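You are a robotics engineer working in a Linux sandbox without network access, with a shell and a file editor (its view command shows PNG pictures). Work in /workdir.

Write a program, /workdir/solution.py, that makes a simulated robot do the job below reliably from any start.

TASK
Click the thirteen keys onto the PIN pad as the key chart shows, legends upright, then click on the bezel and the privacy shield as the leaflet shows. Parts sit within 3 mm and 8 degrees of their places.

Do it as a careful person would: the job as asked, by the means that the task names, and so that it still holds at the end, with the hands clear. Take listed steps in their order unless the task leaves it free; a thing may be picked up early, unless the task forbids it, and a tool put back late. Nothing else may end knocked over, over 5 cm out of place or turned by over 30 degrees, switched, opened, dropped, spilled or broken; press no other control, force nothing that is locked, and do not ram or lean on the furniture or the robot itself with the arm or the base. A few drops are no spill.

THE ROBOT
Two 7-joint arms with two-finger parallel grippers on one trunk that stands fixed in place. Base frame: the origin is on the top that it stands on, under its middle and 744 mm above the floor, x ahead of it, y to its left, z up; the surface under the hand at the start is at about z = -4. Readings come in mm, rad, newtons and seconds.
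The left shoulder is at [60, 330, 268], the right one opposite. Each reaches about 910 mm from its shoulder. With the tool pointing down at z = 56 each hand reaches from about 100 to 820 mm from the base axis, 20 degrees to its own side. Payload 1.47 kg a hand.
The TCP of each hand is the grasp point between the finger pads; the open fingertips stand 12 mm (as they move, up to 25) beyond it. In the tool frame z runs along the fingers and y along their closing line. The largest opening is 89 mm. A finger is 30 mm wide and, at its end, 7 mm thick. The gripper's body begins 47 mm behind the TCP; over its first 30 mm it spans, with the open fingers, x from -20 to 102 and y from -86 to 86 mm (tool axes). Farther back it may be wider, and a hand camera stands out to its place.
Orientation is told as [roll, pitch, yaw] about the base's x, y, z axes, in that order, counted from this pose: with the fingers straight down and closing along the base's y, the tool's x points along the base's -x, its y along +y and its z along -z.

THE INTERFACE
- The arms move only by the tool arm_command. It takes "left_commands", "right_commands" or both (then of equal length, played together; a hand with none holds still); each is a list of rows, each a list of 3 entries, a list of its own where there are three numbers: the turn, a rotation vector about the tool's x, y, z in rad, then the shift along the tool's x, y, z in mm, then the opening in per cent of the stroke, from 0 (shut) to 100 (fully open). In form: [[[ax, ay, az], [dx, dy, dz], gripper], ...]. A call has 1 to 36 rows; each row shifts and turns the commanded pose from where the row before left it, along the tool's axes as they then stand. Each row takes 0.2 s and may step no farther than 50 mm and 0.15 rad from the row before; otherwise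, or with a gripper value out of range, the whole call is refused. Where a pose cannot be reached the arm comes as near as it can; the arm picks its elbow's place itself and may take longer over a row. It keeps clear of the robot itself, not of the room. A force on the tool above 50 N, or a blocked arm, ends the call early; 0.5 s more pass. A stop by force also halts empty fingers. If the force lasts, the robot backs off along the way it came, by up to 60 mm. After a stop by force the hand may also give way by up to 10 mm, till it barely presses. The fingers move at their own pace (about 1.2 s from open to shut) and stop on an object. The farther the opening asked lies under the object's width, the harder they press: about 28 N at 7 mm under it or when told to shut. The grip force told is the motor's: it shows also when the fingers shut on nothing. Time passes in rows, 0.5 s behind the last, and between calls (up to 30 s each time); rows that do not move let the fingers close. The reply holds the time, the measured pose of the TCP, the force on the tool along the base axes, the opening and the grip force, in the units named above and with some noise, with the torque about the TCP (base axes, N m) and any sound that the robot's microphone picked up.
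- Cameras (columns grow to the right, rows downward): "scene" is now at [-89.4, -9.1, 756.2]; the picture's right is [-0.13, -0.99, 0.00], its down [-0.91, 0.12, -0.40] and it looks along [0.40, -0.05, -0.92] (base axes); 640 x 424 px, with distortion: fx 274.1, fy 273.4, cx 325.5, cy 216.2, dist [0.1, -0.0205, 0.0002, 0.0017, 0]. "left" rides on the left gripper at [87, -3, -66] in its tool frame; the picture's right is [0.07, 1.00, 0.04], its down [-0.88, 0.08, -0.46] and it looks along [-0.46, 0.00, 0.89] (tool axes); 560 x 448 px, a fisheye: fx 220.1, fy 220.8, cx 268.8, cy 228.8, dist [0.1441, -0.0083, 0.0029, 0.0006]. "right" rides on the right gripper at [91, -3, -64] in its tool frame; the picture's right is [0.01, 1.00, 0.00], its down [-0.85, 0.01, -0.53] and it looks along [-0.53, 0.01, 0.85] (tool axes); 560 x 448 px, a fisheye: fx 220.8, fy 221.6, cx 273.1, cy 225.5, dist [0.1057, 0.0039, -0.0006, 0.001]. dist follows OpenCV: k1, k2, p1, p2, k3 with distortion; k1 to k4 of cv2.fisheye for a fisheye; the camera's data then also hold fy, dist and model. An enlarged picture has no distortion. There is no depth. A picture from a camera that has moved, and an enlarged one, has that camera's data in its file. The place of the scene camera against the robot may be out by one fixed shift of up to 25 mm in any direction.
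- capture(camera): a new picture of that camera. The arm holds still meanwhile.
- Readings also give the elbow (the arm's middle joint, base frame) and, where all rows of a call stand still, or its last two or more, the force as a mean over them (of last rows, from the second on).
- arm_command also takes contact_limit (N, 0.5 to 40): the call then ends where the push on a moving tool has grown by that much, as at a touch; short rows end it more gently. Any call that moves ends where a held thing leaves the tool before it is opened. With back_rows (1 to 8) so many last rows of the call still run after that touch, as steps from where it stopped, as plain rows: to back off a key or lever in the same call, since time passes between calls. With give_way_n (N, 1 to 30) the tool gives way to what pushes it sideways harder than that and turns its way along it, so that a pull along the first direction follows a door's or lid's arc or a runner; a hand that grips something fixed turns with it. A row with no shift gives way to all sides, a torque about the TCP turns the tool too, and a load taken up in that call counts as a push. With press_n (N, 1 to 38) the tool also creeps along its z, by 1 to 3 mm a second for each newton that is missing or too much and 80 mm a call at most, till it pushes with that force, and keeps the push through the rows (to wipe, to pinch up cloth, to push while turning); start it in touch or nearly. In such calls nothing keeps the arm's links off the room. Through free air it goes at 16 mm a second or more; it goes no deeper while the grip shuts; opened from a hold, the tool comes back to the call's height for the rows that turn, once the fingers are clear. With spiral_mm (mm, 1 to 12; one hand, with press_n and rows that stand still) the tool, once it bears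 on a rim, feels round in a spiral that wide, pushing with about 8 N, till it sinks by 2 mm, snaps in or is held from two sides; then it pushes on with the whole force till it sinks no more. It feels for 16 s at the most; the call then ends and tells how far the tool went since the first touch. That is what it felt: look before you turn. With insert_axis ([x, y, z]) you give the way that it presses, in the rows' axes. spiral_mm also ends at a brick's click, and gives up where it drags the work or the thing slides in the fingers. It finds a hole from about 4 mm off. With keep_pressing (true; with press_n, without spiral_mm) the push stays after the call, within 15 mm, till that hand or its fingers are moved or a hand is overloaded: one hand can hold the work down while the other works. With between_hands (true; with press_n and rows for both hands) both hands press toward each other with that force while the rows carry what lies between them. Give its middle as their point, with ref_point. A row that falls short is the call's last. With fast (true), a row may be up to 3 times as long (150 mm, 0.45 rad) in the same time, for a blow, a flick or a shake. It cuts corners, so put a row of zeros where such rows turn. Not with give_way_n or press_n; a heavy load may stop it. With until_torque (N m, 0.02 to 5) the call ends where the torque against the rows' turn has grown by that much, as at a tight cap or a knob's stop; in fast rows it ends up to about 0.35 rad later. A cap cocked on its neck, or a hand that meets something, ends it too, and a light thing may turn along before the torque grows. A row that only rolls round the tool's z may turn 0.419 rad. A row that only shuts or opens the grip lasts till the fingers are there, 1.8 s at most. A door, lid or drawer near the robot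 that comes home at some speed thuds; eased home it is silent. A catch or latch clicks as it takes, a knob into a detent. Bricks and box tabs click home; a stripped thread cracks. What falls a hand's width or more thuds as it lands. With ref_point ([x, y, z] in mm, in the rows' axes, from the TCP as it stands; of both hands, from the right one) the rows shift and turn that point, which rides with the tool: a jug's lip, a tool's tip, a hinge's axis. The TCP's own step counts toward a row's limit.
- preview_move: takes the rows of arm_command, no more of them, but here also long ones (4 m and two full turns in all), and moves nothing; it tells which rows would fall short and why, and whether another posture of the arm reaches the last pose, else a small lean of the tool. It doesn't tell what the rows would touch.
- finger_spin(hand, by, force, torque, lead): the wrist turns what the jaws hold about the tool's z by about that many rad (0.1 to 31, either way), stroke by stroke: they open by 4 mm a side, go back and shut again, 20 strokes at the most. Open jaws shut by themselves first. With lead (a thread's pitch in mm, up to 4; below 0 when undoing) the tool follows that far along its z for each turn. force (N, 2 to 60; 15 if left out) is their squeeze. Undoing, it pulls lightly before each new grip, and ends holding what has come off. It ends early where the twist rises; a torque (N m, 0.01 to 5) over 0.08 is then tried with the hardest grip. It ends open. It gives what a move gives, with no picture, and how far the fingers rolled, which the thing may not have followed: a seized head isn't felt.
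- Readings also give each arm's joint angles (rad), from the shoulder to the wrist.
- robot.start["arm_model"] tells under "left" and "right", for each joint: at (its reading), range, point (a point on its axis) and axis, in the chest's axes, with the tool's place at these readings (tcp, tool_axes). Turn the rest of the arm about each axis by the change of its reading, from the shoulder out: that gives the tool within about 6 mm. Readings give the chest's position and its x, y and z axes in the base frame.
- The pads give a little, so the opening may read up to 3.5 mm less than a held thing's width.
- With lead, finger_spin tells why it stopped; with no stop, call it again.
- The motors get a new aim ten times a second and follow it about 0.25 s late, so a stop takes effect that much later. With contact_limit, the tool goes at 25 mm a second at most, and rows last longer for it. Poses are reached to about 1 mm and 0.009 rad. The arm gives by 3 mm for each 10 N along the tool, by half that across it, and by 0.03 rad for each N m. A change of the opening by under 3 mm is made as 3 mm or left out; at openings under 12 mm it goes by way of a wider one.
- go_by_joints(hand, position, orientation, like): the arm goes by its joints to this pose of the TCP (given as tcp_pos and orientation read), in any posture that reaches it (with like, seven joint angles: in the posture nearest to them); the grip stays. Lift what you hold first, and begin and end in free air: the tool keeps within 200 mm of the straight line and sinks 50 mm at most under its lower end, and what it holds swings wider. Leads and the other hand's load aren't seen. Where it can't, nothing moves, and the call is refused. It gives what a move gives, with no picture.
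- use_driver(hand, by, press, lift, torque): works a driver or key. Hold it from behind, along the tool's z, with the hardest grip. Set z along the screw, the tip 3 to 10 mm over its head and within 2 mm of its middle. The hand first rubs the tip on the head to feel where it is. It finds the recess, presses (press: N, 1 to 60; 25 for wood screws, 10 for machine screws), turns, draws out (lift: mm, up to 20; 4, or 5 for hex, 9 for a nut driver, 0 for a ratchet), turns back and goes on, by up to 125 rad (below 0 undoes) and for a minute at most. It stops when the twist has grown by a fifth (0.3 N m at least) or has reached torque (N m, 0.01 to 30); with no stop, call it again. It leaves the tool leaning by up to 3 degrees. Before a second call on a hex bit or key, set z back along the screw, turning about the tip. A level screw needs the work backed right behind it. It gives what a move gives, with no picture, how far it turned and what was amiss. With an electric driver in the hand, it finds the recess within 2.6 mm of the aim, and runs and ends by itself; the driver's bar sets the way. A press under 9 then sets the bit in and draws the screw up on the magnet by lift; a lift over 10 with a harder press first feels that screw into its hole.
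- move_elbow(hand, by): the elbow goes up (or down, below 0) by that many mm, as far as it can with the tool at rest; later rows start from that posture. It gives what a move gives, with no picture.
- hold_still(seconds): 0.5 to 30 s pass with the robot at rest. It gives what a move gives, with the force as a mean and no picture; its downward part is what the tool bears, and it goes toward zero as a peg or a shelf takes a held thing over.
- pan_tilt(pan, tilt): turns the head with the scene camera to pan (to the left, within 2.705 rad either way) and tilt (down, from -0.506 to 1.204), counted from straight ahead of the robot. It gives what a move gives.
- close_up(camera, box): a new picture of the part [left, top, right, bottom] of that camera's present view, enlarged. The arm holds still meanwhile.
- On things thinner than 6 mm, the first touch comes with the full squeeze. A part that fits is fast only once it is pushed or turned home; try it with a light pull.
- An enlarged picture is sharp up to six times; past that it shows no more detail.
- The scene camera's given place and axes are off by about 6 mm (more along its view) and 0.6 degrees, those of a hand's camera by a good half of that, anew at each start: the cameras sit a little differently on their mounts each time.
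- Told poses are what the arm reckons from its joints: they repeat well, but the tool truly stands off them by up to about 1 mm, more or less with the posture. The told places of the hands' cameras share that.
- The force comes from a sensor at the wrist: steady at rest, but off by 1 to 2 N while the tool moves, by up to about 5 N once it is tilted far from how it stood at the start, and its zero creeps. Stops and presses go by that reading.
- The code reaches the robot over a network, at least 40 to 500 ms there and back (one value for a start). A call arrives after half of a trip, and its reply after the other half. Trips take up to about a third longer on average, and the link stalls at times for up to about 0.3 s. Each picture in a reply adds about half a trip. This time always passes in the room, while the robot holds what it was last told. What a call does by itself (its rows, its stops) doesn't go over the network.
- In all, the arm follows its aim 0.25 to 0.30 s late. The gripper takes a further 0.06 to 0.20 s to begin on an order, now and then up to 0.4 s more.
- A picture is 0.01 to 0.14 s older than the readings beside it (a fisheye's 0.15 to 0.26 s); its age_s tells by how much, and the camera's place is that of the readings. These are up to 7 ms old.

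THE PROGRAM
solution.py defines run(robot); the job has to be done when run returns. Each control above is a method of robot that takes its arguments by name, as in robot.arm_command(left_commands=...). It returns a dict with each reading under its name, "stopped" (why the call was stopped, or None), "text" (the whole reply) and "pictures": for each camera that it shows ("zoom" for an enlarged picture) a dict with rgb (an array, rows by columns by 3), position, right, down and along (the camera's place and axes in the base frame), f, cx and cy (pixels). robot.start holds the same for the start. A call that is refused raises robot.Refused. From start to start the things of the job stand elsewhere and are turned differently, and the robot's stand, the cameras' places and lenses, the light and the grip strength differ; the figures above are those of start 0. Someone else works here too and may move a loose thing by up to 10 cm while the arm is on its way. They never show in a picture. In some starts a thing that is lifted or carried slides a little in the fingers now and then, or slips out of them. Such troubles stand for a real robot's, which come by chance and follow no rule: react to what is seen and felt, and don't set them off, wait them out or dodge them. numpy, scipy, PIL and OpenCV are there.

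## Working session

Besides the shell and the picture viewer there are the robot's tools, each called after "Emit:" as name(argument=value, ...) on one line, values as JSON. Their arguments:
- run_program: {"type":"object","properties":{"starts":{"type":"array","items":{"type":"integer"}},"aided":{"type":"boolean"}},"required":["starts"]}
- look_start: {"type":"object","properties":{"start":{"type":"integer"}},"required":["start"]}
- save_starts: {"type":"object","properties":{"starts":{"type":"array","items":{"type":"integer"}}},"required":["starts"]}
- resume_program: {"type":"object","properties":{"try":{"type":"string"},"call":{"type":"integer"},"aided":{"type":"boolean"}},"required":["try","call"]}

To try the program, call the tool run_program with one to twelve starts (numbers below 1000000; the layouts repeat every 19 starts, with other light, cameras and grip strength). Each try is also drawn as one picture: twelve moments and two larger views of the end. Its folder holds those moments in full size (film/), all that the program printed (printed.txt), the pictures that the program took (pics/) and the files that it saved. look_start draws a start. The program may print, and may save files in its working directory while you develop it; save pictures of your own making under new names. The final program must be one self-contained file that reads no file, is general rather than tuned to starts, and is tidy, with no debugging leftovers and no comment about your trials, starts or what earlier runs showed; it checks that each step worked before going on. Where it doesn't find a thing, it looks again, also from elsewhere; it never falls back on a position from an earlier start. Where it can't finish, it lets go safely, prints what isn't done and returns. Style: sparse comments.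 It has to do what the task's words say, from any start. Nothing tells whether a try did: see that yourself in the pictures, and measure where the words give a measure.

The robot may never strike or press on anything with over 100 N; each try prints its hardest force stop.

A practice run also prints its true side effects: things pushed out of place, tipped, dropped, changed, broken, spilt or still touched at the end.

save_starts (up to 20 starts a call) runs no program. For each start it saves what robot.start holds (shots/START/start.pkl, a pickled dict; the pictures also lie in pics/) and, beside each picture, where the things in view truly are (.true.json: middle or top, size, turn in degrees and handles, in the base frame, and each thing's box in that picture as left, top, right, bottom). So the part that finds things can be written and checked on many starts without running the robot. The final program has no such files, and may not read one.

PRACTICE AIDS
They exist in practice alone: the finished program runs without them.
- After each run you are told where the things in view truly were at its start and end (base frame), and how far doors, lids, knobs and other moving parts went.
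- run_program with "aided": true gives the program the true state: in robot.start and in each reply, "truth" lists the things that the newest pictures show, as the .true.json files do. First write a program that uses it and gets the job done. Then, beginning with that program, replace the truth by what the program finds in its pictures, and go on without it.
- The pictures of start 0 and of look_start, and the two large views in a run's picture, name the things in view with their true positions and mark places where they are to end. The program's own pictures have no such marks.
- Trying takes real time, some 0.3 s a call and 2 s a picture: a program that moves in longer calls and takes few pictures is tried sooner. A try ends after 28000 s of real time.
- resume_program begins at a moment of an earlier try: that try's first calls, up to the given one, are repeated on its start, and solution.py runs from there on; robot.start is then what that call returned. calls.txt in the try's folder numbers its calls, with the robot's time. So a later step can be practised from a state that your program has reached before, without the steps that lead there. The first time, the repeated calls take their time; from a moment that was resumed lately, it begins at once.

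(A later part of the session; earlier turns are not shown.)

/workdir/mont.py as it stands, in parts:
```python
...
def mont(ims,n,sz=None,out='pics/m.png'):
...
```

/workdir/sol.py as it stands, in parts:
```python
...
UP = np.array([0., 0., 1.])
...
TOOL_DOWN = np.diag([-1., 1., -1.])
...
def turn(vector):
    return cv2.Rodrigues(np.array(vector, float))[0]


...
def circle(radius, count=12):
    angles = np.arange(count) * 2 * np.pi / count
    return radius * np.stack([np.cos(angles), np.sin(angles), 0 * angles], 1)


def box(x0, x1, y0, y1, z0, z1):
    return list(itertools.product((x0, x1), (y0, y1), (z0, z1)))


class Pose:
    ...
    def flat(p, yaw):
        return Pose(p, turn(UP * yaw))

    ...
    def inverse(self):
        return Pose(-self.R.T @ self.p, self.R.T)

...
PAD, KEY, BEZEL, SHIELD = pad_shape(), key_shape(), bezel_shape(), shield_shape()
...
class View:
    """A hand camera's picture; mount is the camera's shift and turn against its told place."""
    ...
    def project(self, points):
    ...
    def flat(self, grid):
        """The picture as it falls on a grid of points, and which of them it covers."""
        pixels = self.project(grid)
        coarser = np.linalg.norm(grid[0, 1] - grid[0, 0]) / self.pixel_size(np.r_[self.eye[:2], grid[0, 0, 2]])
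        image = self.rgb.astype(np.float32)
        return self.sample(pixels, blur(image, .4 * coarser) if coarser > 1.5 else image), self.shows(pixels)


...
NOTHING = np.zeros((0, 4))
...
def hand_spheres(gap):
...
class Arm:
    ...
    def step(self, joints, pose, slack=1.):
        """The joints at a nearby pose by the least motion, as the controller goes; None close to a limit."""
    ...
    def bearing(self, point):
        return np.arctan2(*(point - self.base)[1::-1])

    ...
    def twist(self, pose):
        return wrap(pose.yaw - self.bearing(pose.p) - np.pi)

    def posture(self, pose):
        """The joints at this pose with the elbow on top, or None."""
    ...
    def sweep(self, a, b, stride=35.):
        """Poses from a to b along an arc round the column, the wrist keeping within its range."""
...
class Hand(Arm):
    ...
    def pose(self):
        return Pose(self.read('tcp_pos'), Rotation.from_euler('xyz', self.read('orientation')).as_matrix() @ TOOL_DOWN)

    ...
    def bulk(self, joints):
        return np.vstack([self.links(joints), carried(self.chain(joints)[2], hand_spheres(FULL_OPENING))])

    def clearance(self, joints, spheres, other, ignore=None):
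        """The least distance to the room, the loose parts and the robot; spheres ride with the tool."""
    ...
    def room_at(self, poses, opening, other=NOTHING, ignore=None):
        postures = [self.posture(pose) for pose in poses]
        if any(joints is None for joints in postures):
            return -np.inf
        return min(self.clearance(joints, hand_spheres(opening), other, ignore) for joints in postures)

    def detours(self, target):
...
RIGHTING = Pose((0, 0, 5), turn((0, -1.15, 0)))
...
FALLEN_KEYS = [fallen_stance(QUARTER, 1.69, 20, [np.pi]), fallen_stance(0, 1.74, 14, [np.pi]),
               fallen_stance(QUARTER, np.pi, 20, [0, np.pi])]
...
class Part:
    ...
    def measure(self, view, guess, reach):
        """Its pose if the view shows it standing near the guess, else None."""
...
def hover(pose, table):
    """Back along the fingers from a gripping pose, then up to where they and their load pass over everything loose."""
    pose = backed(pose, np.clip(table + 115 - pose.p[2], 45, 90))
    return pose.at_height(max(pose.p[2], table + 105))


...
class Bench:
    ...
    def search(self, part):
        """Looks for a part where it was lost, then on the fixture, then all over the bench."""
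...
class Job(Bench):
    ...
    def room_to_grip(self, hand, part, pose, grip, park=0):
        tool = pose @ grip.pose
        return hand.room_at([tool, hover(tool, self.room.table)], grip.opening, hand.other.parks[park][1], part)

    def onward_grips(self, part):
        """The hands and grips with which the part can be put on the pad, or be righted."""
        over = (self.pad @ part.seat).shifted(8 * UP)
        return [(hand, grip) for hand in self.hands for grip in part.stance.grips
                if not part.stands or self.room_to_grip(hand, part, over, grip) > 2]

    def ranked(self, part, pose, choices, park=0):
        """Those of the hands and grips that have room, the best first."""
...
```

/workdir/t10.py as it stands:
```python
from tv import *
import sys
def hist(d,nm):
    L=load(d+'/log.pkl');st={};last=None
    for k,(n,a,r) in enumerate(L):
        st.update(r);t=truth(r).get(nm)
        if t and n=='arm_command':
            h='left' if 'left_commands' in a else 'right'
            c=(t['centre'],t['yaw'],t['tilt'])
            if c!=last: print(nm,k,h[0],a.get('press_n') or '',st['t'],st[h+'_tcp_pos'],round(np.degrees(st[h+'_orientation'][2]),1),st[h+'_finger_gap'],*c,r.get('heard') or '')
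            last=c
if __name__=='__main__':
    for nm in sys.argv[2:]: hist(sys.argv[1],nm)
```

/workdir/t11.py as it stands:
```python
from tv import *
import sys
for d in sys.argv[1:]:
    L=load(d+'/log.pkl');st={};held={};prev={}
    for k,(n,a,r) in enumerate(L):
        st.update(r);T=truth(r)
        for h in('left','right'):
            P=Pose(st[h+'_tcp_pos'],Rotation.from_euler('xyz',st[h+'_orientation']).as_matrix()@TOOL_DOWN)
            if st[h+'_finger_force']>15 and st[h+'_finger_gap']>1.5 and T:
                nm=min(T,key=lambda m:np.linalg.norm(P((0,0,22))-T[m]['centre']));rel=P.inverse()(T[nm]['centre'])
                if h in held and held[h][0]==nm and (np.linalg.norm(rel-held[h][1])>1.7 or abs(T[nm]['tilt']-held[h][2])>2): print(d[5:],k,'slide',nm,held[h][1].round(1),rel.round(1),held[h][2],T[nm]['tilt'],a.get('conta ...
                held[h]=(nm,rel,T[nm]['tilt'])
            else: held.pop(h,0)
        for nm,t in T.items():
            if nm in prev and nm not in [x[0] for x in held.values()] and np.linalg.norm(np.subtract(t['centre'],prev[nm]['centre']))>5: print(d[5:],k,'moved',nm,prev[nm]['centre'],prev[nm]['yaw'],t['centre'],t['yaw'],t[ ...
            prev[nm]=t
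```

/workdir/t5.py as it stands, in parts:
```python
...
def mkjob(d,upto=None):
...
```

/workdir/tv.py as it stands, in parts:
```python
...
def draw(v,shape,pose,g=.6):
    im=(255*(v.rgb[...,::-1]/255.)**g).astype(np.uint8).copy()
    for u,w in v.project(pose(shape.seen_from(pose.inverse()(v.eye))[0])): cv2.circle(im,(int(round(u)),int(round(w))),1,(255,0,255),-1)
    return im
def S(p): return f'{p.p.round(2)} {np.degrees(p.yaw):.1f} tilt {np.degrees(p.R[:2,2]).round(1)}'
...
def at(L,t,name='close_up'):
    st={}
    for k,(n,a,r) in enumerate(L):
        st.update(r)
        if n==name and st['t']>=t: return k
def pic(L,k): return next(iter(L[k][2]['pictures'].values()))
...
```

View /workdir/pics/m.png

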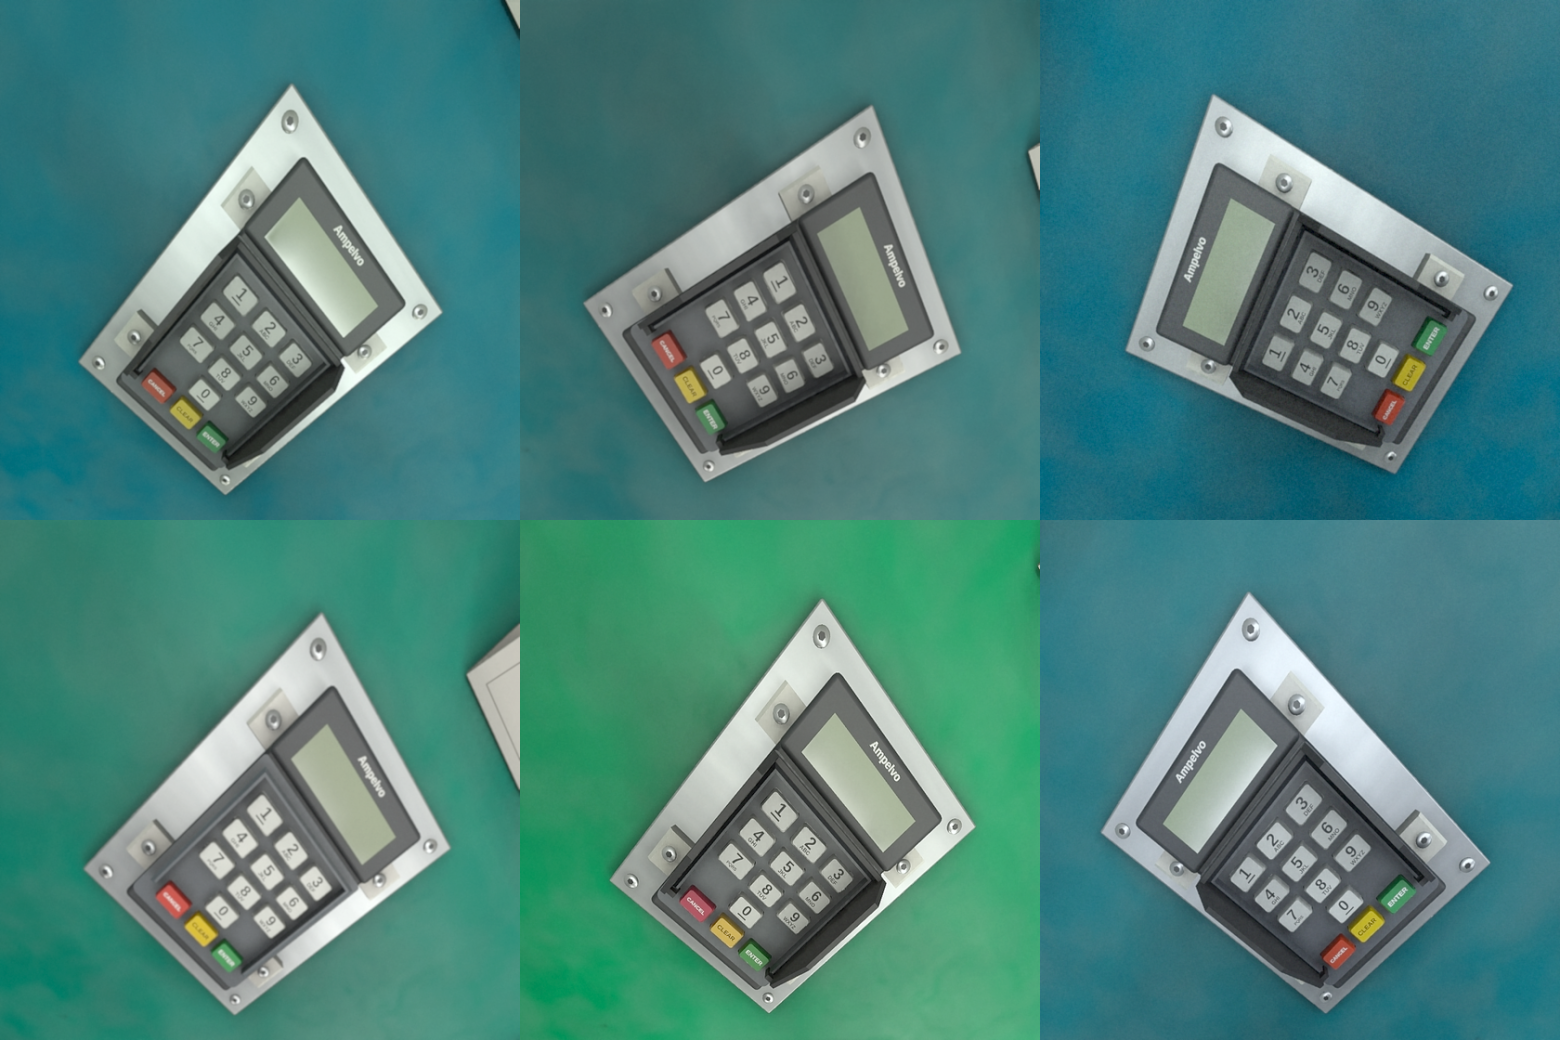

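```bash
cd /workdir && python3 t10.py runs/013_start3 8 | head -40; sed -n '84,98p' runs/013_start3/out.txt | cut -c1-200
```

```text
8 1 r  1.1 [379.7, -97.0, 340.0] -0.1 88.8 [206.0, -185.0, -1.0] 120.0 0 
8 361 l  569.0 [206.6, -185.0, 25.0] 31.0 16.8 [206.0, -185.0, -1.0] 121.0 0 
8 362 l  570.4 [206.1, -184.6, 37.1] 31.0 16.8 [206.0, -185.0, 11.0] 121.0 0 
8 363 l  571.9 [205.7, -184.8, 108.8] 31.0 16.8 [205.0, -185.0, 83.0] 121.0 1 
8 365 l  574.0 [246.0, -140.2, 109.3] 73.9 0.0 [213.0, -139.0, -1.0] -38.0 180 
8 385 r  617.7 [214.0, -139.8, 21.2] -128.6 19.6 [213.0, -140.0, -1.0] -39.0 180 
8 386 r  619.0 [213.9, -139.2, 33.7] -128.6 19.6 [214.0, -139.0, 11.0] -39.0 180 
8 387 r  620.5 [213.3, -139.5, 108.2] -128.6 19.6 [213.0, -140.0, 86.0] -39.0 180 
8 389 r  622.2 [209.9, -49.1, 108.3] -128.0 19.6 [209.0, -49.0, 85.0] -38.0 180 
8 390 r  626.7 [209.8, -49.8, 36.0] -128.5 19.6 [209.0, -50.0, 13.0] -39.0 180 
8 391 r  631.6 [209.7, -49.5, 21.3] -128.5 19.6 [209.0, -50.0, -1.0] -39.0 180 
8 412 r  673.8 [209.3, -49.9, 33.6] -128.8 19.6 [209.0, -50.0, 11.0] -39.0 180 
8 413 r  675.4 [209.4, -49.7, 108.7] -128.8 19.6 [209.0, -49.0, 83.0] -39.0 180 
8 415 r  676.7 [170.1, -10.1, 108.2] -128.8 19.6 [170.0, -10.0, 82.0] -39.0 180 
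8 416 r  681.2 [169.7, -10.1, 35.6] -128.8 19.6 [169.0, -10.0, 10.0] -39.0 180 
8 417 r  685.0 [170.3, -10.4, 24.8] -128.8 19.6 [170.0, -10.0, -1.0] -39.0 180 
8 436 r  721.2 [171.0, -9.9, 22.1] -129.3 19.6 [170.0, -11.0, -1.0] -39.0 180 
8 437 r  722.6 [171.0, -10.1, 33.2] -129.3 19.6 [170.0, -11.0, 10.0] -39.0 180 
8 438 r  724.1 [169.6, -9.2, 108.9] -129.3 19.6 [169.0, -10.0, 86.0] -39.0 180 
8 440 r  725.5 [211.0, -50.4, 107.4] -128.8 19.6 [210.0, -51.0, 84.0] -39.0 180 
8 441 r  729.8 [210.9, -50.4, 35.3] -128.8 19.6 [210.0, -51.0, 12.0] -39.0 180 
8 442 r  734.5 [211.1, -49.5, 21.8] -128.8 19.6 [210.0, -50.0, -1.0] -39.0 180 
8 461 r  774.9 [210.5, -50.8, 21.4] -129.0 19.6 [210.0, -51.0, -1.0] -39.0 180 
8 462 r  776.3 [210.5, -50.9, 33.2] -129.0 19.6 [210.0, -51.0, 11.0] -39.0 180 
8 463 r  777.8 [210.7, -51.0, 108.6] -129.0 19.6 [210.0, -51.0, 86.0] -39.0 180 
8 465 r  779.1 [169.4, -9.9, 107.9] -129.0 19.6 [169.0, -10.0, 85.0] -39.0 179 
8 466 r  783.7 [170.1, -10.2, 35.9] -129.0 19.6 [170.0, -10.0, 13.0] -39.0 179 
8 467 r  788.6 [170.0, -9.9, 21.5] -129.0 19.6 [170.0, -10.0, -1.0] -39.0 180 
8 487 r  831.0 [170.7, -10.9, 33.4] -129.2 19.6 [170.0, -11.0, 11.0] -39.0 180 
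8 488 r  832.5 [169.5, -10.2, 108.7] -129.3 19.6 [169.0, -10.0, 86.0] -39.0 179 
8 490 r  833.8 [210.2, -49.5, 107.2] -129.2 19.6 [210.0, -50.0, 85.0] -39.0 180 
8 491 r  838.4 [210.8, -49.7, 35.3] -129.2 19.6 [210.0, -50.0, 13.0] -39.0 180 
8 492 r  843.2 [210.8, -49.4, 21.2] -129.2 19.6 [210.0, -49.0, -1.0] -39.0 180 
8 511 r  882.1 [210.8, -49.1, 21.0] -129.4 19.6 [210.0, -50.0, -1.0] -39.0 180 
8 512 r  883.2 [211.1, -49.2, 33.2] -129.4 19.6 [210.0, -50.0, 11.0] -39.0 180 
8 513 r  884.8 [210.9, -49.8, 109.2] -129.4 19.6 [210.0, -50.0, 87.0] -39.0 180 
8 515 r  886.1 [170.1, -9.6, 106.9] -129.3 19.6 [169.0, -10.0, 85.0] -39.0 180 
8 516 r  890.6 [170.5, -10.2, 34.7] -129.3 19.6 [169.0, -11.0, 12.0] -39.0 180 
8 517 r  895.4 [170.1, -9.8, 21.2] -129.8 19.6 [169.0, -10.0, -1.0] -40.0 180 
8 536 r  933.1 [170.1, -10.4, 21.2] -130.2 19.6 [169.0, -11.0, -1.0] -40.0 180 
key 8 plan left w 17 cost 0 park 0 [ 206. -185.   -7.] 4  t 553.1
8:0.96  <- examine left [ 207. -186.  109.] 1
  picked [ 206.1 -185.    -6.9] gap 16.8 off [ 0.5 -0.  -0.3]
  STOPPED stopped in row 6 (left hand): the held thing left the tool; the commanded pose is now the  574.0
SETBACK the key 8 slipped out of the fingers 574.0
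CANCEL:0.93  <- examine left [ 202. -102.  220.] 1
  fallen [ 212. -138.   -7.] [(0.59, -129), (0.51, -39), (0.69, -128)]
key 8 plan right w 20 cost 0 park 0 [ 214. -139.   -7.] 3 move t 578.1
CANCEL:0.97  <- examine right [ 213. -140.  108.] 2
  fallen [ 214. -139.   -7.] [(0.4, 51), (0.37, -129), (0.78, -128)]
  fallen [ 213. -140.   -7.] [(0.43, 52), (0.61, 53), (0.74, -128)]
  picked [ 213.4 -139.6   -6.9] gap 19.6 off [ 0.6 -0.2  0. ]
  set down [210. -50.  21.] [-0.6  0.2  0.1] [ 0.264 -0.016  0.824  2.793  0.021  0.361  0.171]
CANCEL:0.97  <- examine right [191. -86. 220.] 1
  fallen [208. -50.  -7.] [(0.44, 61), (0.41, 43), (0.68, -129)]Exception ignored on flushing sys.stdout:
BrokenPipeError: [Errno 32] Broken pipe
```

```bash
cd /workdir && cat t5.py && cat > t13.py <<'E'
from t5 import *
job=mkjob('runs/006_start3')
k=job.keys[7];k.stance=FALLEN_KEYS[2];k.pose=Pose.flat((214,-139,job.room.table),np.radians(-128))
print(job.ranked(k,k.pose,job.onward_grips(k)))
g=k.stance.grips[0]
for h in job.hands:
  for place in [(210,-50),(300,-200),(400,-200),(400,200),(250,250),(450,0)]:
    row=[]
    for yaw in range(0,360,30):
        rest=Pose.flat((*place,job.room.table),np.radians(yaw))@RIGHTING
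        tool=rest@g.pose
        row.append((round(h.room_at([tool],g.opening,NOTHING,k),0),round(h.room_at([hover(tool,job.room.table)],g.opening,NOTHING,k),0)))
    print(h.side,place,' '.join('%4.0f/%-4.0f'%r for r in row))
E
python3 t13.py
```

```text
from tv import *
import sys,io,contextlib
def mkjob(d,upto=None):
    L=getlog(d)
    class R: start=L[0][2]
    j=Job(R);sights=[];out=open(d+'/out.txt').read()
    for h in j.hands:
        m=re.search(h.side+r' mount \[([^]]*)\].*pad \[([^]]*)\]',out);h.mount=np.array(m[1].split(),float)
        V=[View(r['pictures'][h.side],h.mount) for _,_,r in L[:20] if h.side in (r.get('pictures') or {})];h.mat=mat_tint(V);sights+=[(v,h.mat) for v in V]
    yaw=np.median([float(x) for x in re.findall(r'pad view.*\] (\S+)',out)])
    j.pad=Pose.flat(np.array(m[2].split(),float),np.radians(yaw))
    with contextlib.redirect_stdout(io.StringIO()): j.map_room(sights)
    T={}
    for _,_,r in L[:40][::-1]: T.update(truth(r))
    for p in j.parts:
        if p.name in T: p.pose=tpose(T[p.name]).at_height(j.room.table)
    return j,L
def desc(p,pl):
    if not pl: return f'NONE{p.pose.p[:2]}'
    return pl.hand.side[0]+(f'c{pl.grip.cost:.0f}' if pl.grip.cost else '')+('P' if pl.park else '')+(f'{p.pose.p[:2]}w{pl.grip.width}->{next(pl.rests).p[:2]}' if pl.rests else '')
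if __name__=='__main__':
  for i in (19,1,2,3,4,5,6,7,8):
    j,L=mkjob(f'runs/012_start{i}');t=time.time();o=[]
    for p in j.parts:
        o.append(f'{p.name}:'+desc(p,next(j.plans(p),None)));p.fitted=True;p.pose=j.pad@p.seat
    print(i,' '.join(o),round(time.time()-t))Traceback (most recent call last):
  File "/workdir/t13.py", line 2, in <module>
    job=mkjob('runs/006_start3')
  File "/workdir/t5.py", line 6, in mkjob
    j=Job(R);sights=[];out=open(d+'/out.txt').read()
                           ~~~~^^^^^^^^^^^^^^
FileNotFoundError: [Errno 2] No such file or directory: 'runs/006_start3/out.txt'
```

```bash
cd /workdir && sed -i "s#job=mkjob('runs/006_start3')#job,L=mkjob('runs/012_start3')\nfor p in job.parts: p.pose=None#" t13.py && python3 t13.py
```

```text
[(<sol.Hand object at 0x7f0e9a9402f0>, <sol.Grip object at 0x7f0e9a960750>), (<sol.Hand object at 0x7f0e9a90cb90>, <sol.Grip object at 0x7f0e9a9607c0>), (<sol.Hand object at 0x7f0e9a90cb90>, <sol.Grip object at 0x7f0e9a960750>)]
right (210, -50)  -65/-37  -inf/-inf -inf/-inf -inf/-inf  -65/30    -65/30    -65/-10   -65/-10   -65/30    -65/30    -65/31    -65/-47 
right (300, -200) -inf/-inf -inf/-inf -inf/-inf  -65/30    -65/30    -65/-19   -65/-38   -65/-19   -65/-9    -65/-6    -65/22    -65/-17 
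right (400, -200) -inf/-inf -inf/-inf -inf/31    -65/30    -65/26    -65/-50   -97/-inf  -83/-inf  -65/-16   -65/-10   -65/-6    -65/22  
right (400, 200)  -65/30   -inf/-inf -inf/-inf  -65/-10   -65/-7    -65/-inf -inf/-inf -inf/-inf -inf/-inf -inf/-inf -inf/-inf  -65/3   
right (250, 250)  -65/-7    -65/-20  -inf/-inf -inf/-inf  -65/6     -65/10   -inf/-inf -inf/-inf -inf/-inf -inf/-inf -inf/-inf -inf/-inf
right (450, 0)  -65/0    -inf/-inf -inf/-inf  -65/30    -65/-27  -100/-inf -inf/-inf -inf/-inf -inf/-inf -inf/-inf  -65/30    -65/25  
left (210, -50)  -77/-37   -65/30    -65/-12   -65/-inf  -65/-inf  -65/-inf  -65/-90   -65/-99   -65/-21  -inf/-inf -inf/-inf -inf/-63 
left (300, -200)  -65/30    -65/-inf -inf/-inf -inf/-inf -inf/-inf -inf/-inf -inf/-inf  -65/-78   -65/-63  -inf/-inf -inf/-inf  -72/-17 
left (400, -200)  -65/30    -65/3    -inf/-inf -inf/-inf -inf/-inf -inf/-inf -inf/-inf  -87/-inf  -65/-75   -65/-14  -inf/-inf -inf/-inf
left (400, 200) -inf/-inf  -84/-4    -75/-6    -65/-10   -72/-80   -65/-inf -104/-inf  -70/-62   -65/-37   -65/-75  -inf/2    -inf/-inf
left (250, 250) -inf/-inf -inf/-65   -83/10    -75/0     -66/-9    -65/-86   -92/-66   -65/-3    -65/-84   -69/-137 -inf/-inf -inf/-inf
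left (450, 0)  -79/0     -66/6     -65/30   -inf/-inf -inf/-inf -inf/-inf -inf/-inf  -83/-inf -100/-74   -65/-14  -inf/-inf -inf/-inf
```

```bash
cd /workdir && sed -i "s#g=k.stance.grips\[0\]#g=k.stance.grips[1]#" t13.py && python3 t13.py
```

```text
[(<sol.Hand object at 0x7fb500c942f0>, <sol.Grip object at 0x7fb500cb0750>), (<sol.Hand object at 0x7fb500c5cb90>, <sol.Grip object at 0x7fb500cb07c0>), (<sol.Hand object at 0x7fb500c5cb90>, <sol.Grip object at 0x7fb500cb0750>)]
right (210, -50) -inf/-inf -inf/-inf -inf/-inf -inf/-inf -inf/-inf -inf/-inf -inf/-inf -inf/-inf -inf/-inf -inf/-inf -inf/-inf -inf/-inf
right (300, -200) -inf/-inf -inf/-inf -inf/-inf -inf/-inf -inf/-inf -inf/-inf -inf/-inf -inf/-inf -inf/-inf -inf/-inf -inf/-inf -inf/-inf
right (400, -200) -inf/-inf -inf/-inf -inf/-inf -inf/-inf -inf/-inf -inf/-inf -inf/-inf -inf/-inf -inf/-inf -inf/-inf -inf/-inf -inf/-inf
right (400, 200) -inf/83   -inf/-inf -inf/-inf -inf/-inf -inf/7     -63/-inf -inf/-inf -inf/-inf -inf/-inf -inf/-inf -inf/-inf   16/7   
right (250, 250) -inf/-4   -inf/-inf -inf/-inf -inf/-inf -inf/-inf   16/14   -inf/-inf -inf/-inf -inf/-inf -inf/-inf -inf/-inf -inf/-inf
right (450, 0) -inf/-inf -inf/-inf -inf/-inf -inf/-inf -inf/-inf -inf/-inf -inf/-inf -inf/-inf -inf/-inf -inf/-inf -inf/-inf -inf/-inf
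left (210, -50) -inf/-inf -inf/-inf -inf/-inf -inf/-inf -inf/-inf -inf/-inf -inf/-inf -inf/-inf -inf/-inf -inf/-inf -inf/-inf -inf/-inf
left (300, -200) -inf/-inf   -5/-26  -inf/-inf -inf/-inf -inf/-inf -inf/-inf -inf/-inf -inf/-72  -inf/-inf -inf/-inf -inf/-inf -inf/-inf
left (400, -200) -inf/44     -4/7    -inf/-inf -inf/-inf -inf/-inf -inf/-inf -inf/-inf  -90/-inf -inf/-81  -inf/-inf -inf/-inf -inf/-inf
left (400, 200) -inf/-inf -inf/-inf -inf/-inf -inf/-inf -inf/-inf -inf/-inf -inf/-inf -inf/-inf -inf/-inf -inf/-inf -inf/-inf -inf/-inf
left (250, 250) -inf/-inf -inf/-inf -inf/-inf -inf/-inf -inf/-inf -inf/-inf -inf/-inf -inf/-inf -inf/-inf -inf/-inf -inf/-inf -inf/-inf
left (450, 0) -inf/-inf -inf/-inf -inf/-inf -inf/-inf -inf/-inf -inf/-inf -inf/-inf -inf/-inf -inf/-inf -inf/-inf -inf/-inf -inf/-inf
```

```bash
cd /workdir && cat > t13.py <<'E'
from t5 import *
job,L=mkjob('runs/012_start3')
for p in job.parts: p.pose=None
print(job.hands[0].limits.T)
h=job.hands[0]
for b in (.7,.85,1.0):
  print('lean',b)
  for place in [(210,-50),(200,100),(300,-200),(400,-200),(400,-350),(480,-350),(400,200),(250,250),(450,0)]:
    row=[]
    for yaw in range(-180,180,30):
        R=turn(UP*(h.bearing(np.array([*place,0]))+np.radians(yaw)))@turn((0,-b,0))@turn(UP*np.pi)@TOOL_DOWN
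        tool=Pose(np.array([*place,job.room.table+12])-R@(0,0,25),R)
        row.append((round(h.room_at([tool],30,NOTHING),0),round(h.room_at([hover(tool,job.room.table)],30,NOTHING),0)))
    print(h.side,'%12s'%(place,),' '.join('%4.0f/%-4.0f'%r for r in row))
E
python3 t13.py
```

```text
[[-3.05433 -2.02458 -3.05433 -0.05236 -3.05433 -1.65806 -3.05433]
 [ 3.05433  2.05949  3.05433  3.15905  3.05433  3.10669  3.05433]]
lean 0.7
right   (210, -50) -inf/-inf -inf/-inf -inf/-inf -inf/-inf -inf/-9   -inf/-inf -inf/-inf -inf/-inf -inf/48   -inf/-inf -inf/-inf -inf/-inf
right   (200, 100) -inf/-inf -inf/-inf -inf/-inf -inf/17   -inf/-15  -inf/-inf -inf/-inf -inf/-inf -inf/48   -inf/48   -inf/-inf -inf/-inf
right  (300, -200) -inf/-inf -inf/-inf -inf/-inf -inf/-inf -inf/64   -inf/-inf -inf/-inf -inf/-inf -inf/114  -inf/-inf -inf/-inf -inf/-inf
right  (400, -200) -inf/-inf -inf/-inf -inf/-inf -inf/-inf -inf/67   -inf/-inf -inf/-inf -inf/-inf -inf/114  -inf/-inf -inf/-inf -inf/-inf
right  (400, -350) -inf/-inf -inf/-inf -inf/-inf -inf/-inf -inf/114  -inf/-inf -inf/-inf -inf/-inf -inf/114  -inf/-inf -inf/-inf -inf/-inf
right  (480, -350) -inf/-inf -inf/-inf -inf/-inf -inf/-inf -inf/103  -inf/-inf -inf/-inf -inf/-inf -inf/114  -inf/-inf -inf/-inf -inf/-inf
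right   (400, 200) -inf/-inf -inf/-inf -inf/-inf   38/76     41/106  -inf/78   -inf/-inf -inf/64     24/48      3/1    -inf/-inf -inf/-inf
right   (250, 250) -inf/-inf -inf/-inf -inf/-inf   37/33     41/62     41/87   -inf/-inf   41/88     41/89     41/84   -inf/-inf -inf/-inf
right     (450, 0) -inf/-inf -inf/-inf -inf/-inf   -6/38     -7/38   -inf/-inf -inf/-inf -inf/-inf    1/38      6/16   -inf/-inf -inf/-inf
lean 0.85
right   (210, -50) -inf/-inf -inf/-inf -inf/-inf -inf/-inf -inf/-inf -inf/-inf -inf/-inf -inf/-inf -inf/-inf -inf/-inf -inf/-inf -inf/-inf
right   (200, 100) -inf/-inf -inf/-inf -inf/-inf -inf/-inf -inf/-inf -inf/-inf -inf/-inf -inf/-inf -inf/-inf -inf/-inf -inf/-inf -inf/-inf
right  (300, -200) -inf/-inf -inf/-inf -inf/-inf -inf/-inf -inf/-inf -inf/-inf -inf/-inf -inf/-inf -inf/-inf -inf/-inf -inf/-inf -inf/-inf
right  (400, -200) -inf/-inf -inf/-inf -inf/-inf -inf/-inf -inf/-inf -inf/-inf -inf/-inf -inf/-inf -inf/-inf -inf/-inf -inf/-inf -inf/-inf
right  (400, -350) -inf/-inf -inf/-inf -inf/-inf -inf/-inf -inf/-inf -inf/-inf -inf/-inf -inf/-inf -inf/-inf -inf/-inf -inf/-inf -inf/-inf
right  (480, -350) -inf/-inf -inf/-inf -inf/-inf -inf/-inf -inf/-inf -inf/-inf -inf/-inf -inf/-inf -inf/-inf -inf/-inf -inf/-inf -inf/-inf
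right   (400, 200) -inf/-inf -inf/-inf -inf/-inf   34/51     34/104  -inf/72   -inf/-inf -inf/55     18/42    -25/-37  -inf/-inf -inf/-inf
right   (250, 250) -inf/-inf -inf/-inf -inf/-inf   17/10     34/36   -inf/44   -inf/-inf -inf/79     34/79     34/45   -inf/-inf -inf/-inf
right     (450, 0) -inf/-inf -inf/-inf -inf/-inf -inf/39   -inf/39   -inf/-inf -inf/-inf -inf/-inf -inf/39   -inf/-3   -inf/-inf -inf/-inf
lean 1.0
right   (210, -50) -inf/-inf -inf/-inf -inf/-inf -inf/-inf -inf/-inf -inf/-inf -inf/-inf -inf/-inf -inf/-inf -inf/-inf -inf/-inf -inf/-inf
right   (200, 100) -inf/-inf -inf/-inf -inf/-inf -inf/-inf -inf/-inf -inf/-inf -inf/-inf -inf/-inf -inf/-inf -inf/-inf -inf/-inf -inf/-inf
right  (300, -200) -inf/-inf -inf/-inf -inf/-inf -inf/-inf -inf/-inf -inf/-inf -inf/-inf -inf/-inf -inf/-inf -inf/-inf -inf/-inf -inf/-inf
right  (400, -200) -inf/-inf -inf/-inf -inf/-inf -inf/-inf -inf/-inf -inf/-inf -inf/-inf -inf/-inf -inf/-inf -inf/-inf -inf/-inf -inf/-inf
right  (400, -350) -inf/-inf -inf/-inf -inf/-inf -inf/-inf -inf/-inf -inf/-inf -inf/-inf -inf/-inf -inf/-inf -inf/-inf -inf/-inf -inf/-inf
right  (480, -350) -inf/-inf -inf/-inf -inf/-inf -inf/-inf -inf/-inf -inf/-inf -inf/-inf -inf/-inf -inf/-inf -inf/-inf -inf/-inf -inf/-inf
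right   (400, 200) -inf/-inf -inf/-inf -inf/-inf   27/25     27/95   -inf/-inf -inf/-inf -inf/-inf   11/34    -45/-60  -inf/-inf -inf/-inf
right   (250, 250) -inf/-inf -inf/-inf -inf/-inf   -2/-13    27/10   -inf/-inf -inf/-inf -inf/-inf   27/69     27/7    -inf/-inf -inf/-inf
right     (450, 0) -inf/-inf -inf/-inf -inf/-inf -inf/-inf -inf/-inf -inf/-inf -inf/-inf -inf/-inf -inf/-inf -inf/-inf -inf/-inf -inf/-inf
```

```bash
cd /workdir && python3 t11.py runs/013_start{1,3,4,5,6,7,8,19} 2>&1 | grep -v -E "start3 .*moved 8|shield|bezel" | cut -c1-150 | head -30; cat > t13.py <<'E'
from t5 import *
job,L=mkjob('runs/013_start2')
k=job.keys[0];print(S(job.pad),S(job.pad.inverse()@k.pose))
for h in job.hands:
    o=sorted([(round(float(job.room_to_grip(h,k,k.pose,g)),1),g.width,round(g.cost,1)) for g in k.stance.grips+k.stance.spare_grips])[::-1][:8];print(o)
i=at(L,181);v=View(pic(L,i),job.hands[0].mount);p=k.measure(v,k.pose,8);print(S(p),S(k.pose))
im=draw(v,KEY,p)
for u,w in v.project(job.pad(np.array(box(-67,67,-71,109,-30,-22),float))): cv2.circle(im,(int(u),int(w)),3,(0,0,255),-1)
mont([im],1)
E
python3 t13.py
```

```text
013_start3 214 moved 4 [313.0, -126.0, -1.0] 123.0 [358.0, -193.0, -1.0] 114.0 0 
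013_start3 413 slide 8 [-0.3 -0.1 22.6] [ 0.3 -0.7 25.7] 180 180 None
013_start3 1038 slide 8 [ 0.2 -0.6 22.2] [-0.6 -0.5 25.6] 179 180 5
013_start4 250 moved 5 [340.0, -151.0, 1.0] -180.0 [393.0, -118.0, 1.0] 174.0 0 
013_start4 463 slide CANCEL [-1.2  0.3 26.8] [ 0.4 -0.3 25.8] 0 0 None
013_start5 192 moved 3 [422.0, -202.0, 2.0] 83.0 [344.0, -226.0, 2.0] 82.0 0 
013_start6 149 moved 1 [289.0, -11.0, 0.0] -94.0 [208.0, -21.0, 0.0] -71.0 0 
013_start6 267 moved 4 [302.0, -275.0, 83.0] 137.0 [312.0, -264.0, 0.0] 142.0 0 stopped in row 3 (right hand): the held thing left the tool;
013_start6 551 slide CLEAR [-6.5 -1.1 25.7] [-5.   0.3 26.6] 1 0 None
013_start7 251 moved 5 [340.0, -23.0, 37.0] -82.0 [340.0, -24.0, 31.0] -82.0 0 stopped in row 10 (right hand): the force on the tool change
013_start7 275 moved 6 [409.0, -321.0, -2.0] -35.0 [474.0, -320.0, -2.0] -35.0 0 
013_start7 548 slide CLEAR [-1.3  0.3 27.8] [-1.   0.1 27.7] 0 3 None
013_start8 130 moved 1 [212.0, 266.0, 85.0] 91.0 [254.0, 226.0, 2.0] 123.0 0 stopped in row 7 (right hand): the held thing left the tool;
013_start8 188 slide 2 [ 1.   0.4 25.5] [ 0.   1.3 26.7] 1 1 None
013_start8 253 moved 4 [211.0, 356.0, 85.0] -144.0 [321.0, 153.0, 2.0] -115.0 0 stopped in row 10 (right hand): the held thing left the tool
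[339.7 -12.8  24. ] -87.3 tilt [0. 0.] [-53.26 118.94 -30.  ] -0.7 tilt [0. 0.]
[(5.7, 17, np.float64(18.5)), (5.7, 17, 5.5), (0.7, 17, np.float64(16.0)), (0.7, 17, 3.0), (0.7, 17, 3.0), (0.1, 17, 4.0), (0.1, 17, 4.0), (-0.2, 17, 7.0)]
[(-0.9, 17, 4.0), (-3.7, 12, 10.0), (-3.7, 12, 10.0), (-3.8, 17, 10.0), (-3.9, 17, 10.0), (-3.9, 12, 7.0), (-3.9, 12, 7.0), (-4.3, 12, 4.0)]
[456.01  45.7   -6.  ] -88.0 tilt [0. 0.] [456.  46.  -6.] -88.0 tilt [0. 0.]
```

View /workdir/pics/m.png

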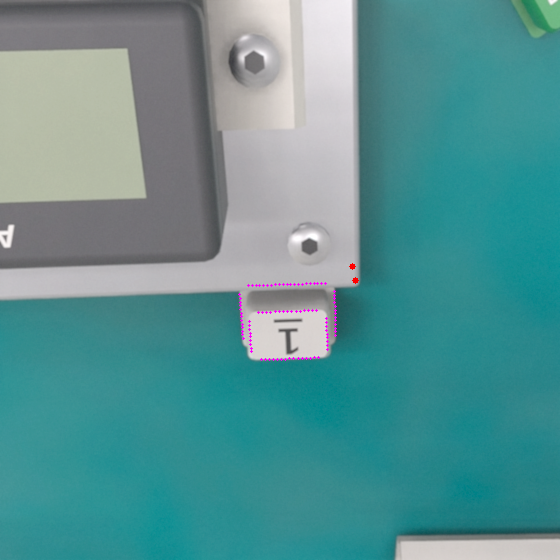

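```bash
cd /workdir && cat > t13.py <<'E'
from t5 import *
job,L=mkjob('runs/013_start2')
k=job.keys[0];h=job.hands[0]
G=[g for g in k.stance.spare_grips if g.width==17 and g.cost==5.5]
for dy in (-2,-1,0,1,2):
    p=Pose.flat(k.pose.p,k.pose.yaw+np.radians(dy))
    print(dy,[(round(float(job.room_to_grip(h,k,p,g)),1),round(h.twist(p@g.pose),2),h.posture(p@g.pose)) for g in G])
i=at(L,181)
for n,a,r in L[i-1:i+3]: print(n,r.get('text','')[:100])
E
python3 t13.py; python3 t10.py runs/013_start7 5 | head -20;  grep -n -E "SETBACK|STOPPED|HEARD|move t|fallen|miss" runs/013_start[567]/out.txt | grep -v -E "shield|bezel|proud|pop" | cut -c1-150 | head -24
```

```text
-2 [(5.2, np.float64(2.4), array([ 0.74597605,  0.5698838 ,  0.0001142 ,  1.89157162, -0.00022263,  0.68011471, -2.39541917])), (-4.9, np.float64(-0.77), array([ 0.77381517,  0.52844497,  0.00014707,  1.96308987, -0.00024962,  0.65003539,  0.77407166])), (-4.9, np.float64(2.37), array([ 0.77373648,  0.52828338,  0.00010439,  1.96336743, -0.0002142 ,  0.64991932, -2.36766471])), (-11.0, np.float64(-0.75), array([ 0.74605686,  0.57004513,  0.00015534,  1.89129188, -0.00025779,  0.68023321,  0.74631623]))]
-1 [(5.5, np.float64(2.41), array([ 0.74623184,  0.5702268 ,  0.00011396,  1.89097692, -0.00022242,  0.68036642, -2.4126171 ])), (-4.9, np.float64(-0.76), array([ 0.77355845,  0.52810144,  0.00014738,  1.96367992, -0.00024986,  0.64978887,  0.75636219])), (-4.9, np.float64(2.39), array([ 0.77347841,  0.52794284,  0.00010394,  1.96395233, -0.00021382,  0.64967497, -2.38537669])), (-12.7, np.float64(-0.73), array([ 0.74631393,  0.57038514,  0.00015572,  1.89070234, -0.00025814,  0.68048274,  0.72912051]))]
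0 [(5.7, np.float64(2.43), array([ 0.74649155,  0.57056338,  0.00011373,  1.89039329, -0.00022222,  0.68061346, -2.42981111])), (-4.9, np.float64(-0.74), array([ 0.77329731,  0.52776432,  0.00014768,  1.96425891, -0.0002501 ,  0.649547  ,  0.73864829])), (-4.9, np.float64(2.4), array([ 0.77321595,  0.52760876,  0.0001035 ,  1.96452608, -0.00021345,  0.6494353 , -2.40309304])), (-14.4, np.float64(-0.71), array([ 0.74657489,  0.57071869,  0.0001561 ,  1.89012396, -0.00025847,  0.68072758,  0.71192867]))]
1 [(5.9, np.float64(2.45), array([ 0.74675511,  0.57089346,  0.0001135 ,  1.88982091, -0.00022203,  0.68085576, -2.44700126])), (-4.9, np.float64(-0.72), array([ 0.77303185,  0.52743371,  0.00014797,  1.96482667, -0.00025034,  0.64930985,  0.72093005])), (-4.9, np.float64(2.42), array([ 0.77294918,  0.52728124,  0.00010307,  1.96508852, -0.00021309,  0.64920038, -2.4208137 ])), (-16.2, np.float64(-0.69), array([ 0.74683967,  0.57104568,  0.00015647,  1.88955691, -0.0002588 ,  0.68096764,  0.69474064]))]
2 [(-inf, np.float64(2.46), None), (-4.9, np.float64(-0.7), array([ 0.77276213,  0.52710972,  0.00014826,  1.96538302, -0.00025057,  0.64907748,  0.70320755])), (-4.9, np.float64(2.44), array([ 0.77267819,  0.52696039,  0.00010264,  1.96563947, -0.00021273,  0.64897028, -2.43853857])), (-17.9, np.float64(-0.68), array([ 0.7471082 ,  0.57136601,  0.00015683,  1.88900138, -0.00025912,  0.68120284,  0.67755633]))]
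arm_command t: 182.6
left_tcp_pos: [392.6, 396.5, 498.4]
left_orientation: [0.002, 0.002, -2.942]
left_force: [-
close_up 4.10 times; it has an f, cx and cy of its own
preview_move every row is in reach
arm_command t: 195.2
left_tcp_pos: [392.6, 396.5, 498.3]
left_orientation: [0.002, 0.0, -2.942]
left_force: [0.3
5 1 r  0.9 [360.5, -152.2, 339.6] 0.0 88.8 [451.0, -118.0, -2.0] 82.0 0 
5 243 r  432.6 [451.7, -116.5, 37.6] -98.1 11.2 [452.0, -118.0, 10.0] 82.0 0 
5 244 r  434.3 [451.3, -117.0, 107.7] -98.2 11.2 [451.0, -119.0, 80.0] 82.0 0 
5 246 r  439.8 [339.8, -23.9, 107.8] 99.0 11.2 [340.0, -23.0, 80.0] -81.0 0 
5 247 r  442.5 [340.1, -24.1, 75.1] 98.6 11.2 [340.0, -23.0, 48.0] -81.0 0 
5 249 r  444.3 [340.5, -24.4, 71.6] 98.6 11.2 [341.0, -23.0, 44.0] -81.0 0 
5 250 r  446.0 [340.5, -24.0, 64.1] 98.1 11.2 [340.0, -23.0, 37.0] -82.0 1 
5 251 r  449.0 [340.5, -24.9, 59.9] 98.2 0.0 [340.0, -24.0, 31.0] -82.0 0 
5 252 r  450.9 [340.6, -25.0, 108.5] 98.6 0.0 [341.0, -24.0, 31.0] -82.0 0 
5 263 r 10 471.6 [334.8, -23.5, 58.3] -171.4 0.0 [341.0, -24.0, 29.0] -82.0 0 snap
runs/013_start5/out.txt:49:SETBACK the key 3 does not lie as expected 319.4
runs/013_start5/out.txt:51:  fallen [535. -65.  -4.] [(0.32, 67), (0.39, 68), (0.26, 67)]
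runs/013_start5/out.txt:81:key 7 plan right w 17 cost 7 park 0 [ 244. -393.   -4.] 4 move t 544.5
runs/013_start5/out.txt:109:SETBACK the left arm finds no way to [400. 330. 500.] 743.5
runs/013_start5/out.txt:111:SETBACK the left arm finds no way to [400. 330. 500.] 743.5
runs/013_start5/out.txt:113:SETBACK the left arm finds no way to [400. 330. 500.] 743.5
runs/013_start5/out.txt:115:SETBACK the left arm finds no way to [400. 330. 500.] 743.5
runs/013_start5/out.txt:117:SETBACK the left arm finds no way to [400. 330. 500.] 743.5
runs/013_start5/out.txt:119:SETBACK the left arm finds no way to [400. 330. 500.] 743.5
runs/013_start5/out.txt:121:SETBACK the left arm finds no way to [400. 330. 500.] 743.5
runs/013_start5/out.txt:123:SETBACK the left arm finds no way to [400. 330. 500.] 743.5
runs/013_start5/out.txt:125:SETBACK the left arm finds no way to [400. 330. 500.] 743.5
runs/013_start5/out.txt:127:SETBACK the left arm finds no way to [400. 330. 500.] 743.5
runs/013_start5/out.txt:129:SETBACK the left arm finds no way to [400. 330. 500.] 743.5
runs/013_start5/out.txt:131:SETBACK the left arm finds no way to [400. 330. 500.] 743.5
runs/013_start5/out.txt:133:SETBACK the left arm finds no way to [400. 330. 500.] 743.5
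runs/013_start5/out.txt:135:SETBACK the left arm finds no way to [400. 330. 500.] 743.5
runs/013_start5/out.txt:137:SETBACK the left arm finds no way to [400. 330. 500.] 743.5
runs/013_start5/out.txt:139:SETBACK the left arm finds no way to [400. 330. 500.] 743.5
runs/013_start5/out.txt:221:  miss [-0.1  0.   0.9] 82.9
runs/013_start5/out.txt:227:  miss [ 0.3 -0.6  0.8] 82.9
runs/013_start5/out.txt:233:  miss [ 0.3 -0.6 -0.2] 82.9
runs/013_start5/out.txt:240:  miss [ 0.4 -0.8  0.5] 82.9
runs/013_start5/out.txt:246:  miss [-0.1 -0.3  0.4] 82.9
```

```bash
cd /workdir && sed -n '98,110p;139,143p' runs/013_start5/out.txt | cut -c1-150; cat > t13.py <<'E'
from t5 import *
job,L=mkjob('runs/013_start5')
st={}
for k,(n,a,r) in enumerate(L):
    if r.get('t',0)>743.6: break
    st.update(r)
job.state.update(st)
for p in job.parts: p.pose=None
h=job.hands[1];print(k,h.pose.p,h.joints,h.posture(h.pose),h.twist(h.pose),h.other.pose.p,h.other.joints,[p.p for p,_ in h.other.parks])
target=h.parks[0][0];spheres=hand_spheres(88.8);other=h.other.bulk(h.other.joints)
for corners in h.detours(target):
    poses = [pose for a, b in zip([h.pose] + corners, corners) for pose in h.sweep(a, b)]
    j=h.joints;o=[]
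    for p in poses:
        j2=h.step(j,p,.6)
        if j2 is None: o.append(('None',j.round(2),p.p.round()));break
        j=j2;o.append(round(h.clearance(j,spheres,other)))
    print(o)
print(job.room.walls)
E
python3 t13.py
```

```text
  proud 0.8 press 10 [-0.  -0.5 -0.4] [-1.   2.4  9.8] 0.0 ['snap'] after -0.3
  sits ([0.0, 0.0, 0.0], 0)
key 9 plan left w 17 cost 0 park 0 [269. 123.  -4.] 4  t 689.9
key 9 plan left w 17 cost 0 park 0 [269. 123.  -4.] 4  t 689.9
9:0.97  <- examine left [268. 122. 111.] 2
  picked [269.2 122.3  -3.8] gap 16.6 off [-0.1  0.   0.1]
  hold change [0.6 0.3 0. ] [ 0. -0.  1.]
  insert (0, 0) [-0.   0.2 -3. ] [ 0.2  0.3 -0.7]
  proud 0.9 press 10 [ 0.  -0.3 -0.7] [-1.   2.4  9.1] 0.0 ['snap'] after -0.5
  sits ([0.0, 0.0, 0.0], 1)
key 0 plan right w 17 cost 0 park 0 [219. -80.  -4.] 4  t 743.5
SETBACK the left arm finds no way to [400. 330. 500.] 743.5
key 0 plan right w 17 cost 0 park 0 [219. -80.  -4.] 4  t 743.5
SETBACK the left arm finds no way to [400. 330. 500.] 743.5
key CLEAR plan left w 17 cost 0 park 0 [446. 174.  -4.] 4  t 743.5
CLEAR:0.93  <- examine left [446. 173. 112.] 2
  picked [445.8 173.9  -3.8] gap 16.6 off [-0.3  0.6  0.1]
  hold change [0.  0.6 0. ] [-0.  0.  0.]
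456 [322.9 -73.1 219.8] [ 1.093  0.044 -0.101  2.016  0.005  1.077  0.   ] [ 0.99309761  0.04351847  0.00008738  2.0157487  -0.00015329  1.077499    0.00352066] 0.0034606670158154884 [ 393.6 -396.6  501.4] [ 0.031 -0.298 -0.162  1.532 -0.054  1.904  0.059] [array([ 393.32263647, -397.54757247,  500.        ]), array([243.802784  , -43.89986517, 600.        ])]
[85, 85, 85, 73, 61, 50, 40, 31, 23, 16, 10, 6, 2, -2, -4, -6, -6]
[85, 85, 85, 81, 85, 85, 85, 86, 89, 87, 86, 86, 85, 85, 80, 67, 56, 45, 35, 25, 17, 9, 1, -6, -6]
[85, 85, 85, 81, 85, 85, 85, 86, 89, 86, 85, 85, 85, 85, 76, 65, 54, 45, 35, 27, 18, 10, 3, -3, -9, -9]
[85, 85, 85, 81, 85, 85, 85, 86, 89, 86, 85, 85, 73, 52, 33, 15, -2, -2, -3, -4, -6, -7, -9, -10, -11, -11]
[85, 85, 85, 81, 85, 85, 85, 86, 89, 85, 85, 86, 78, 78, 69, 60, 51, 43, 34, 26, 19, 12, 5, -1, -7, -12, -12]
[(array([0.05233596, 0.99862953, 0.        ]), np.float64(512.5360667344469)), (array([-0.01745241, -0.9998477 , -0.        ]), np.float64(847.8181433862721))]
```

```bash
cd /workdir && cat runs/013_*/out.txt | grep -E "SETBACK" | sed 's/[0-9.]*$//; s/key [0-9A-Z]*/key/' | sort | uniq -c | sort -rn; grep -h "measure key" runs/013_*/out.txt | head -20; python3 - <<'E'
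import re,glob,numpy as np
for f in sorted(glob.glob('/workdir/runs/013_*/out.txt')):
    cur=None;o={}
    for l in open(f):
        m=re.match(r'(key \w+|bezel|shield) plan',l)
        if m: cur=m[1].split()[0]
        m=re.search(r'proud (\S+) press (\d+)',l)
        if m: o.setdefault(cur,[]).append([float(m[1]),int(m[2])])
        m=re.search(r'after (\S+)',l)
        if m and o.get(cur): o[cur][-1].append(float(m[1]))
    k=np.array([x[:3] for x in o['key']])
    print(f[14:25],'key proud',k[:,0].min(),k[:,0].max(),'F',k[:,1].max(),'after',k[:,2].min(),k[:,2].max(),'drop',(k[:,0]-k[:,2]).min().round(1),'| bezel',o.get('bezel',[None])[0],'shield',o.get('shield',[None])[0])
E
```

```text
     46 SETBACK the fingers missed the bezel 
     16 SETBACK the left arm finds no way to [400. 330. 500.] 
     15 SETBACK the shield does not sit right 
      9 SETBACK the shield does not lie as expected 
      5 SETBACK the key slipped out of the fingers 
      5 SETBACK the key does not lie as expected 
      4 SETBACK the key is out of reach 
      2 SETBACK the shield is out of reach 
      2 SETBACK the shield does not go into its seat 
      2 SETBACK the shield does not click 
      1 SETBACK the shield sits askew in the fingers 
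      1 SETBACK the shield is nowhere to be seen 
      1 SETBACK the fingers missed the key 
      1 SETBACK the bezel is nowhere to be seen 
      1 SETBACK the bezel does not sit right 
      1 SETBACK the bezel does not lie as expected 
      1 SETBACK something is in the way of the key 
  measure key 2 2 0.78
  measure key CANCEL CANCEL 0.75
  measure key 4 ENTER 0.24
  measure key 5 CLEAR 0.16
  measure key 3 CANCEL 0.28
  measure key 1 0 0.2
  measure key 6 CANCEL 0.3
013_start1/ key proud 0.6 1.3 F 10.0 after -0.5 -0.0 drop 0.9 | bezel [1.3, 10, 0.2] shield [1.6, 24, 0.7]
013_start19 key proud 0.4 1.1 F 10.0 after -0.7 -0.1 drop 0.8 | bezel [0.7, 10, -0.5] shield [1.5, 24, 0.2]
013_start2/ key proud 0.8 1.4 F 10.0 after -0.5 0.2 drop 0.9 | bezel None shield None
013_start3/ key proud 0.7 1.2 F 10.0 after -0.4 0.0 drop 1.0 | bezel None shield None
013_start4/ key proud 0.6 1.2 F 10.0 after -0.6 -0.0 drop 0.9 | bezel [1.0, 10, 0.8] shield [1.1, 24, 1.1]
013_start5/ key proud 0.7 1.0 F 10.0 after -0.7 -0.2 drop 1.0 | bezel [1.2, 10, 0.0] shield [1.5, 24, 0.1]
013_start6/ key proud 0.6 1.2 F 10.0 after -0.7 -0.1 drop 0.9 | bezel [1.2, 10, 0.1] shield [1.4, 24, 0.2]
013_start7/ key proud 0.5 0.9 F 10.0 after -0.8 -0.2 drop 0.9 | bezel [1.3, 17, 0.0] shield [1.4, 24, 1.6]
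013_start8/ key proud 0.8 1.3 F 10.0 after -0.6 0.1 drop 0.9 | bezel [1.2, 10, 0.9, -0.4] shield [1.5, 24, 0.2]
```

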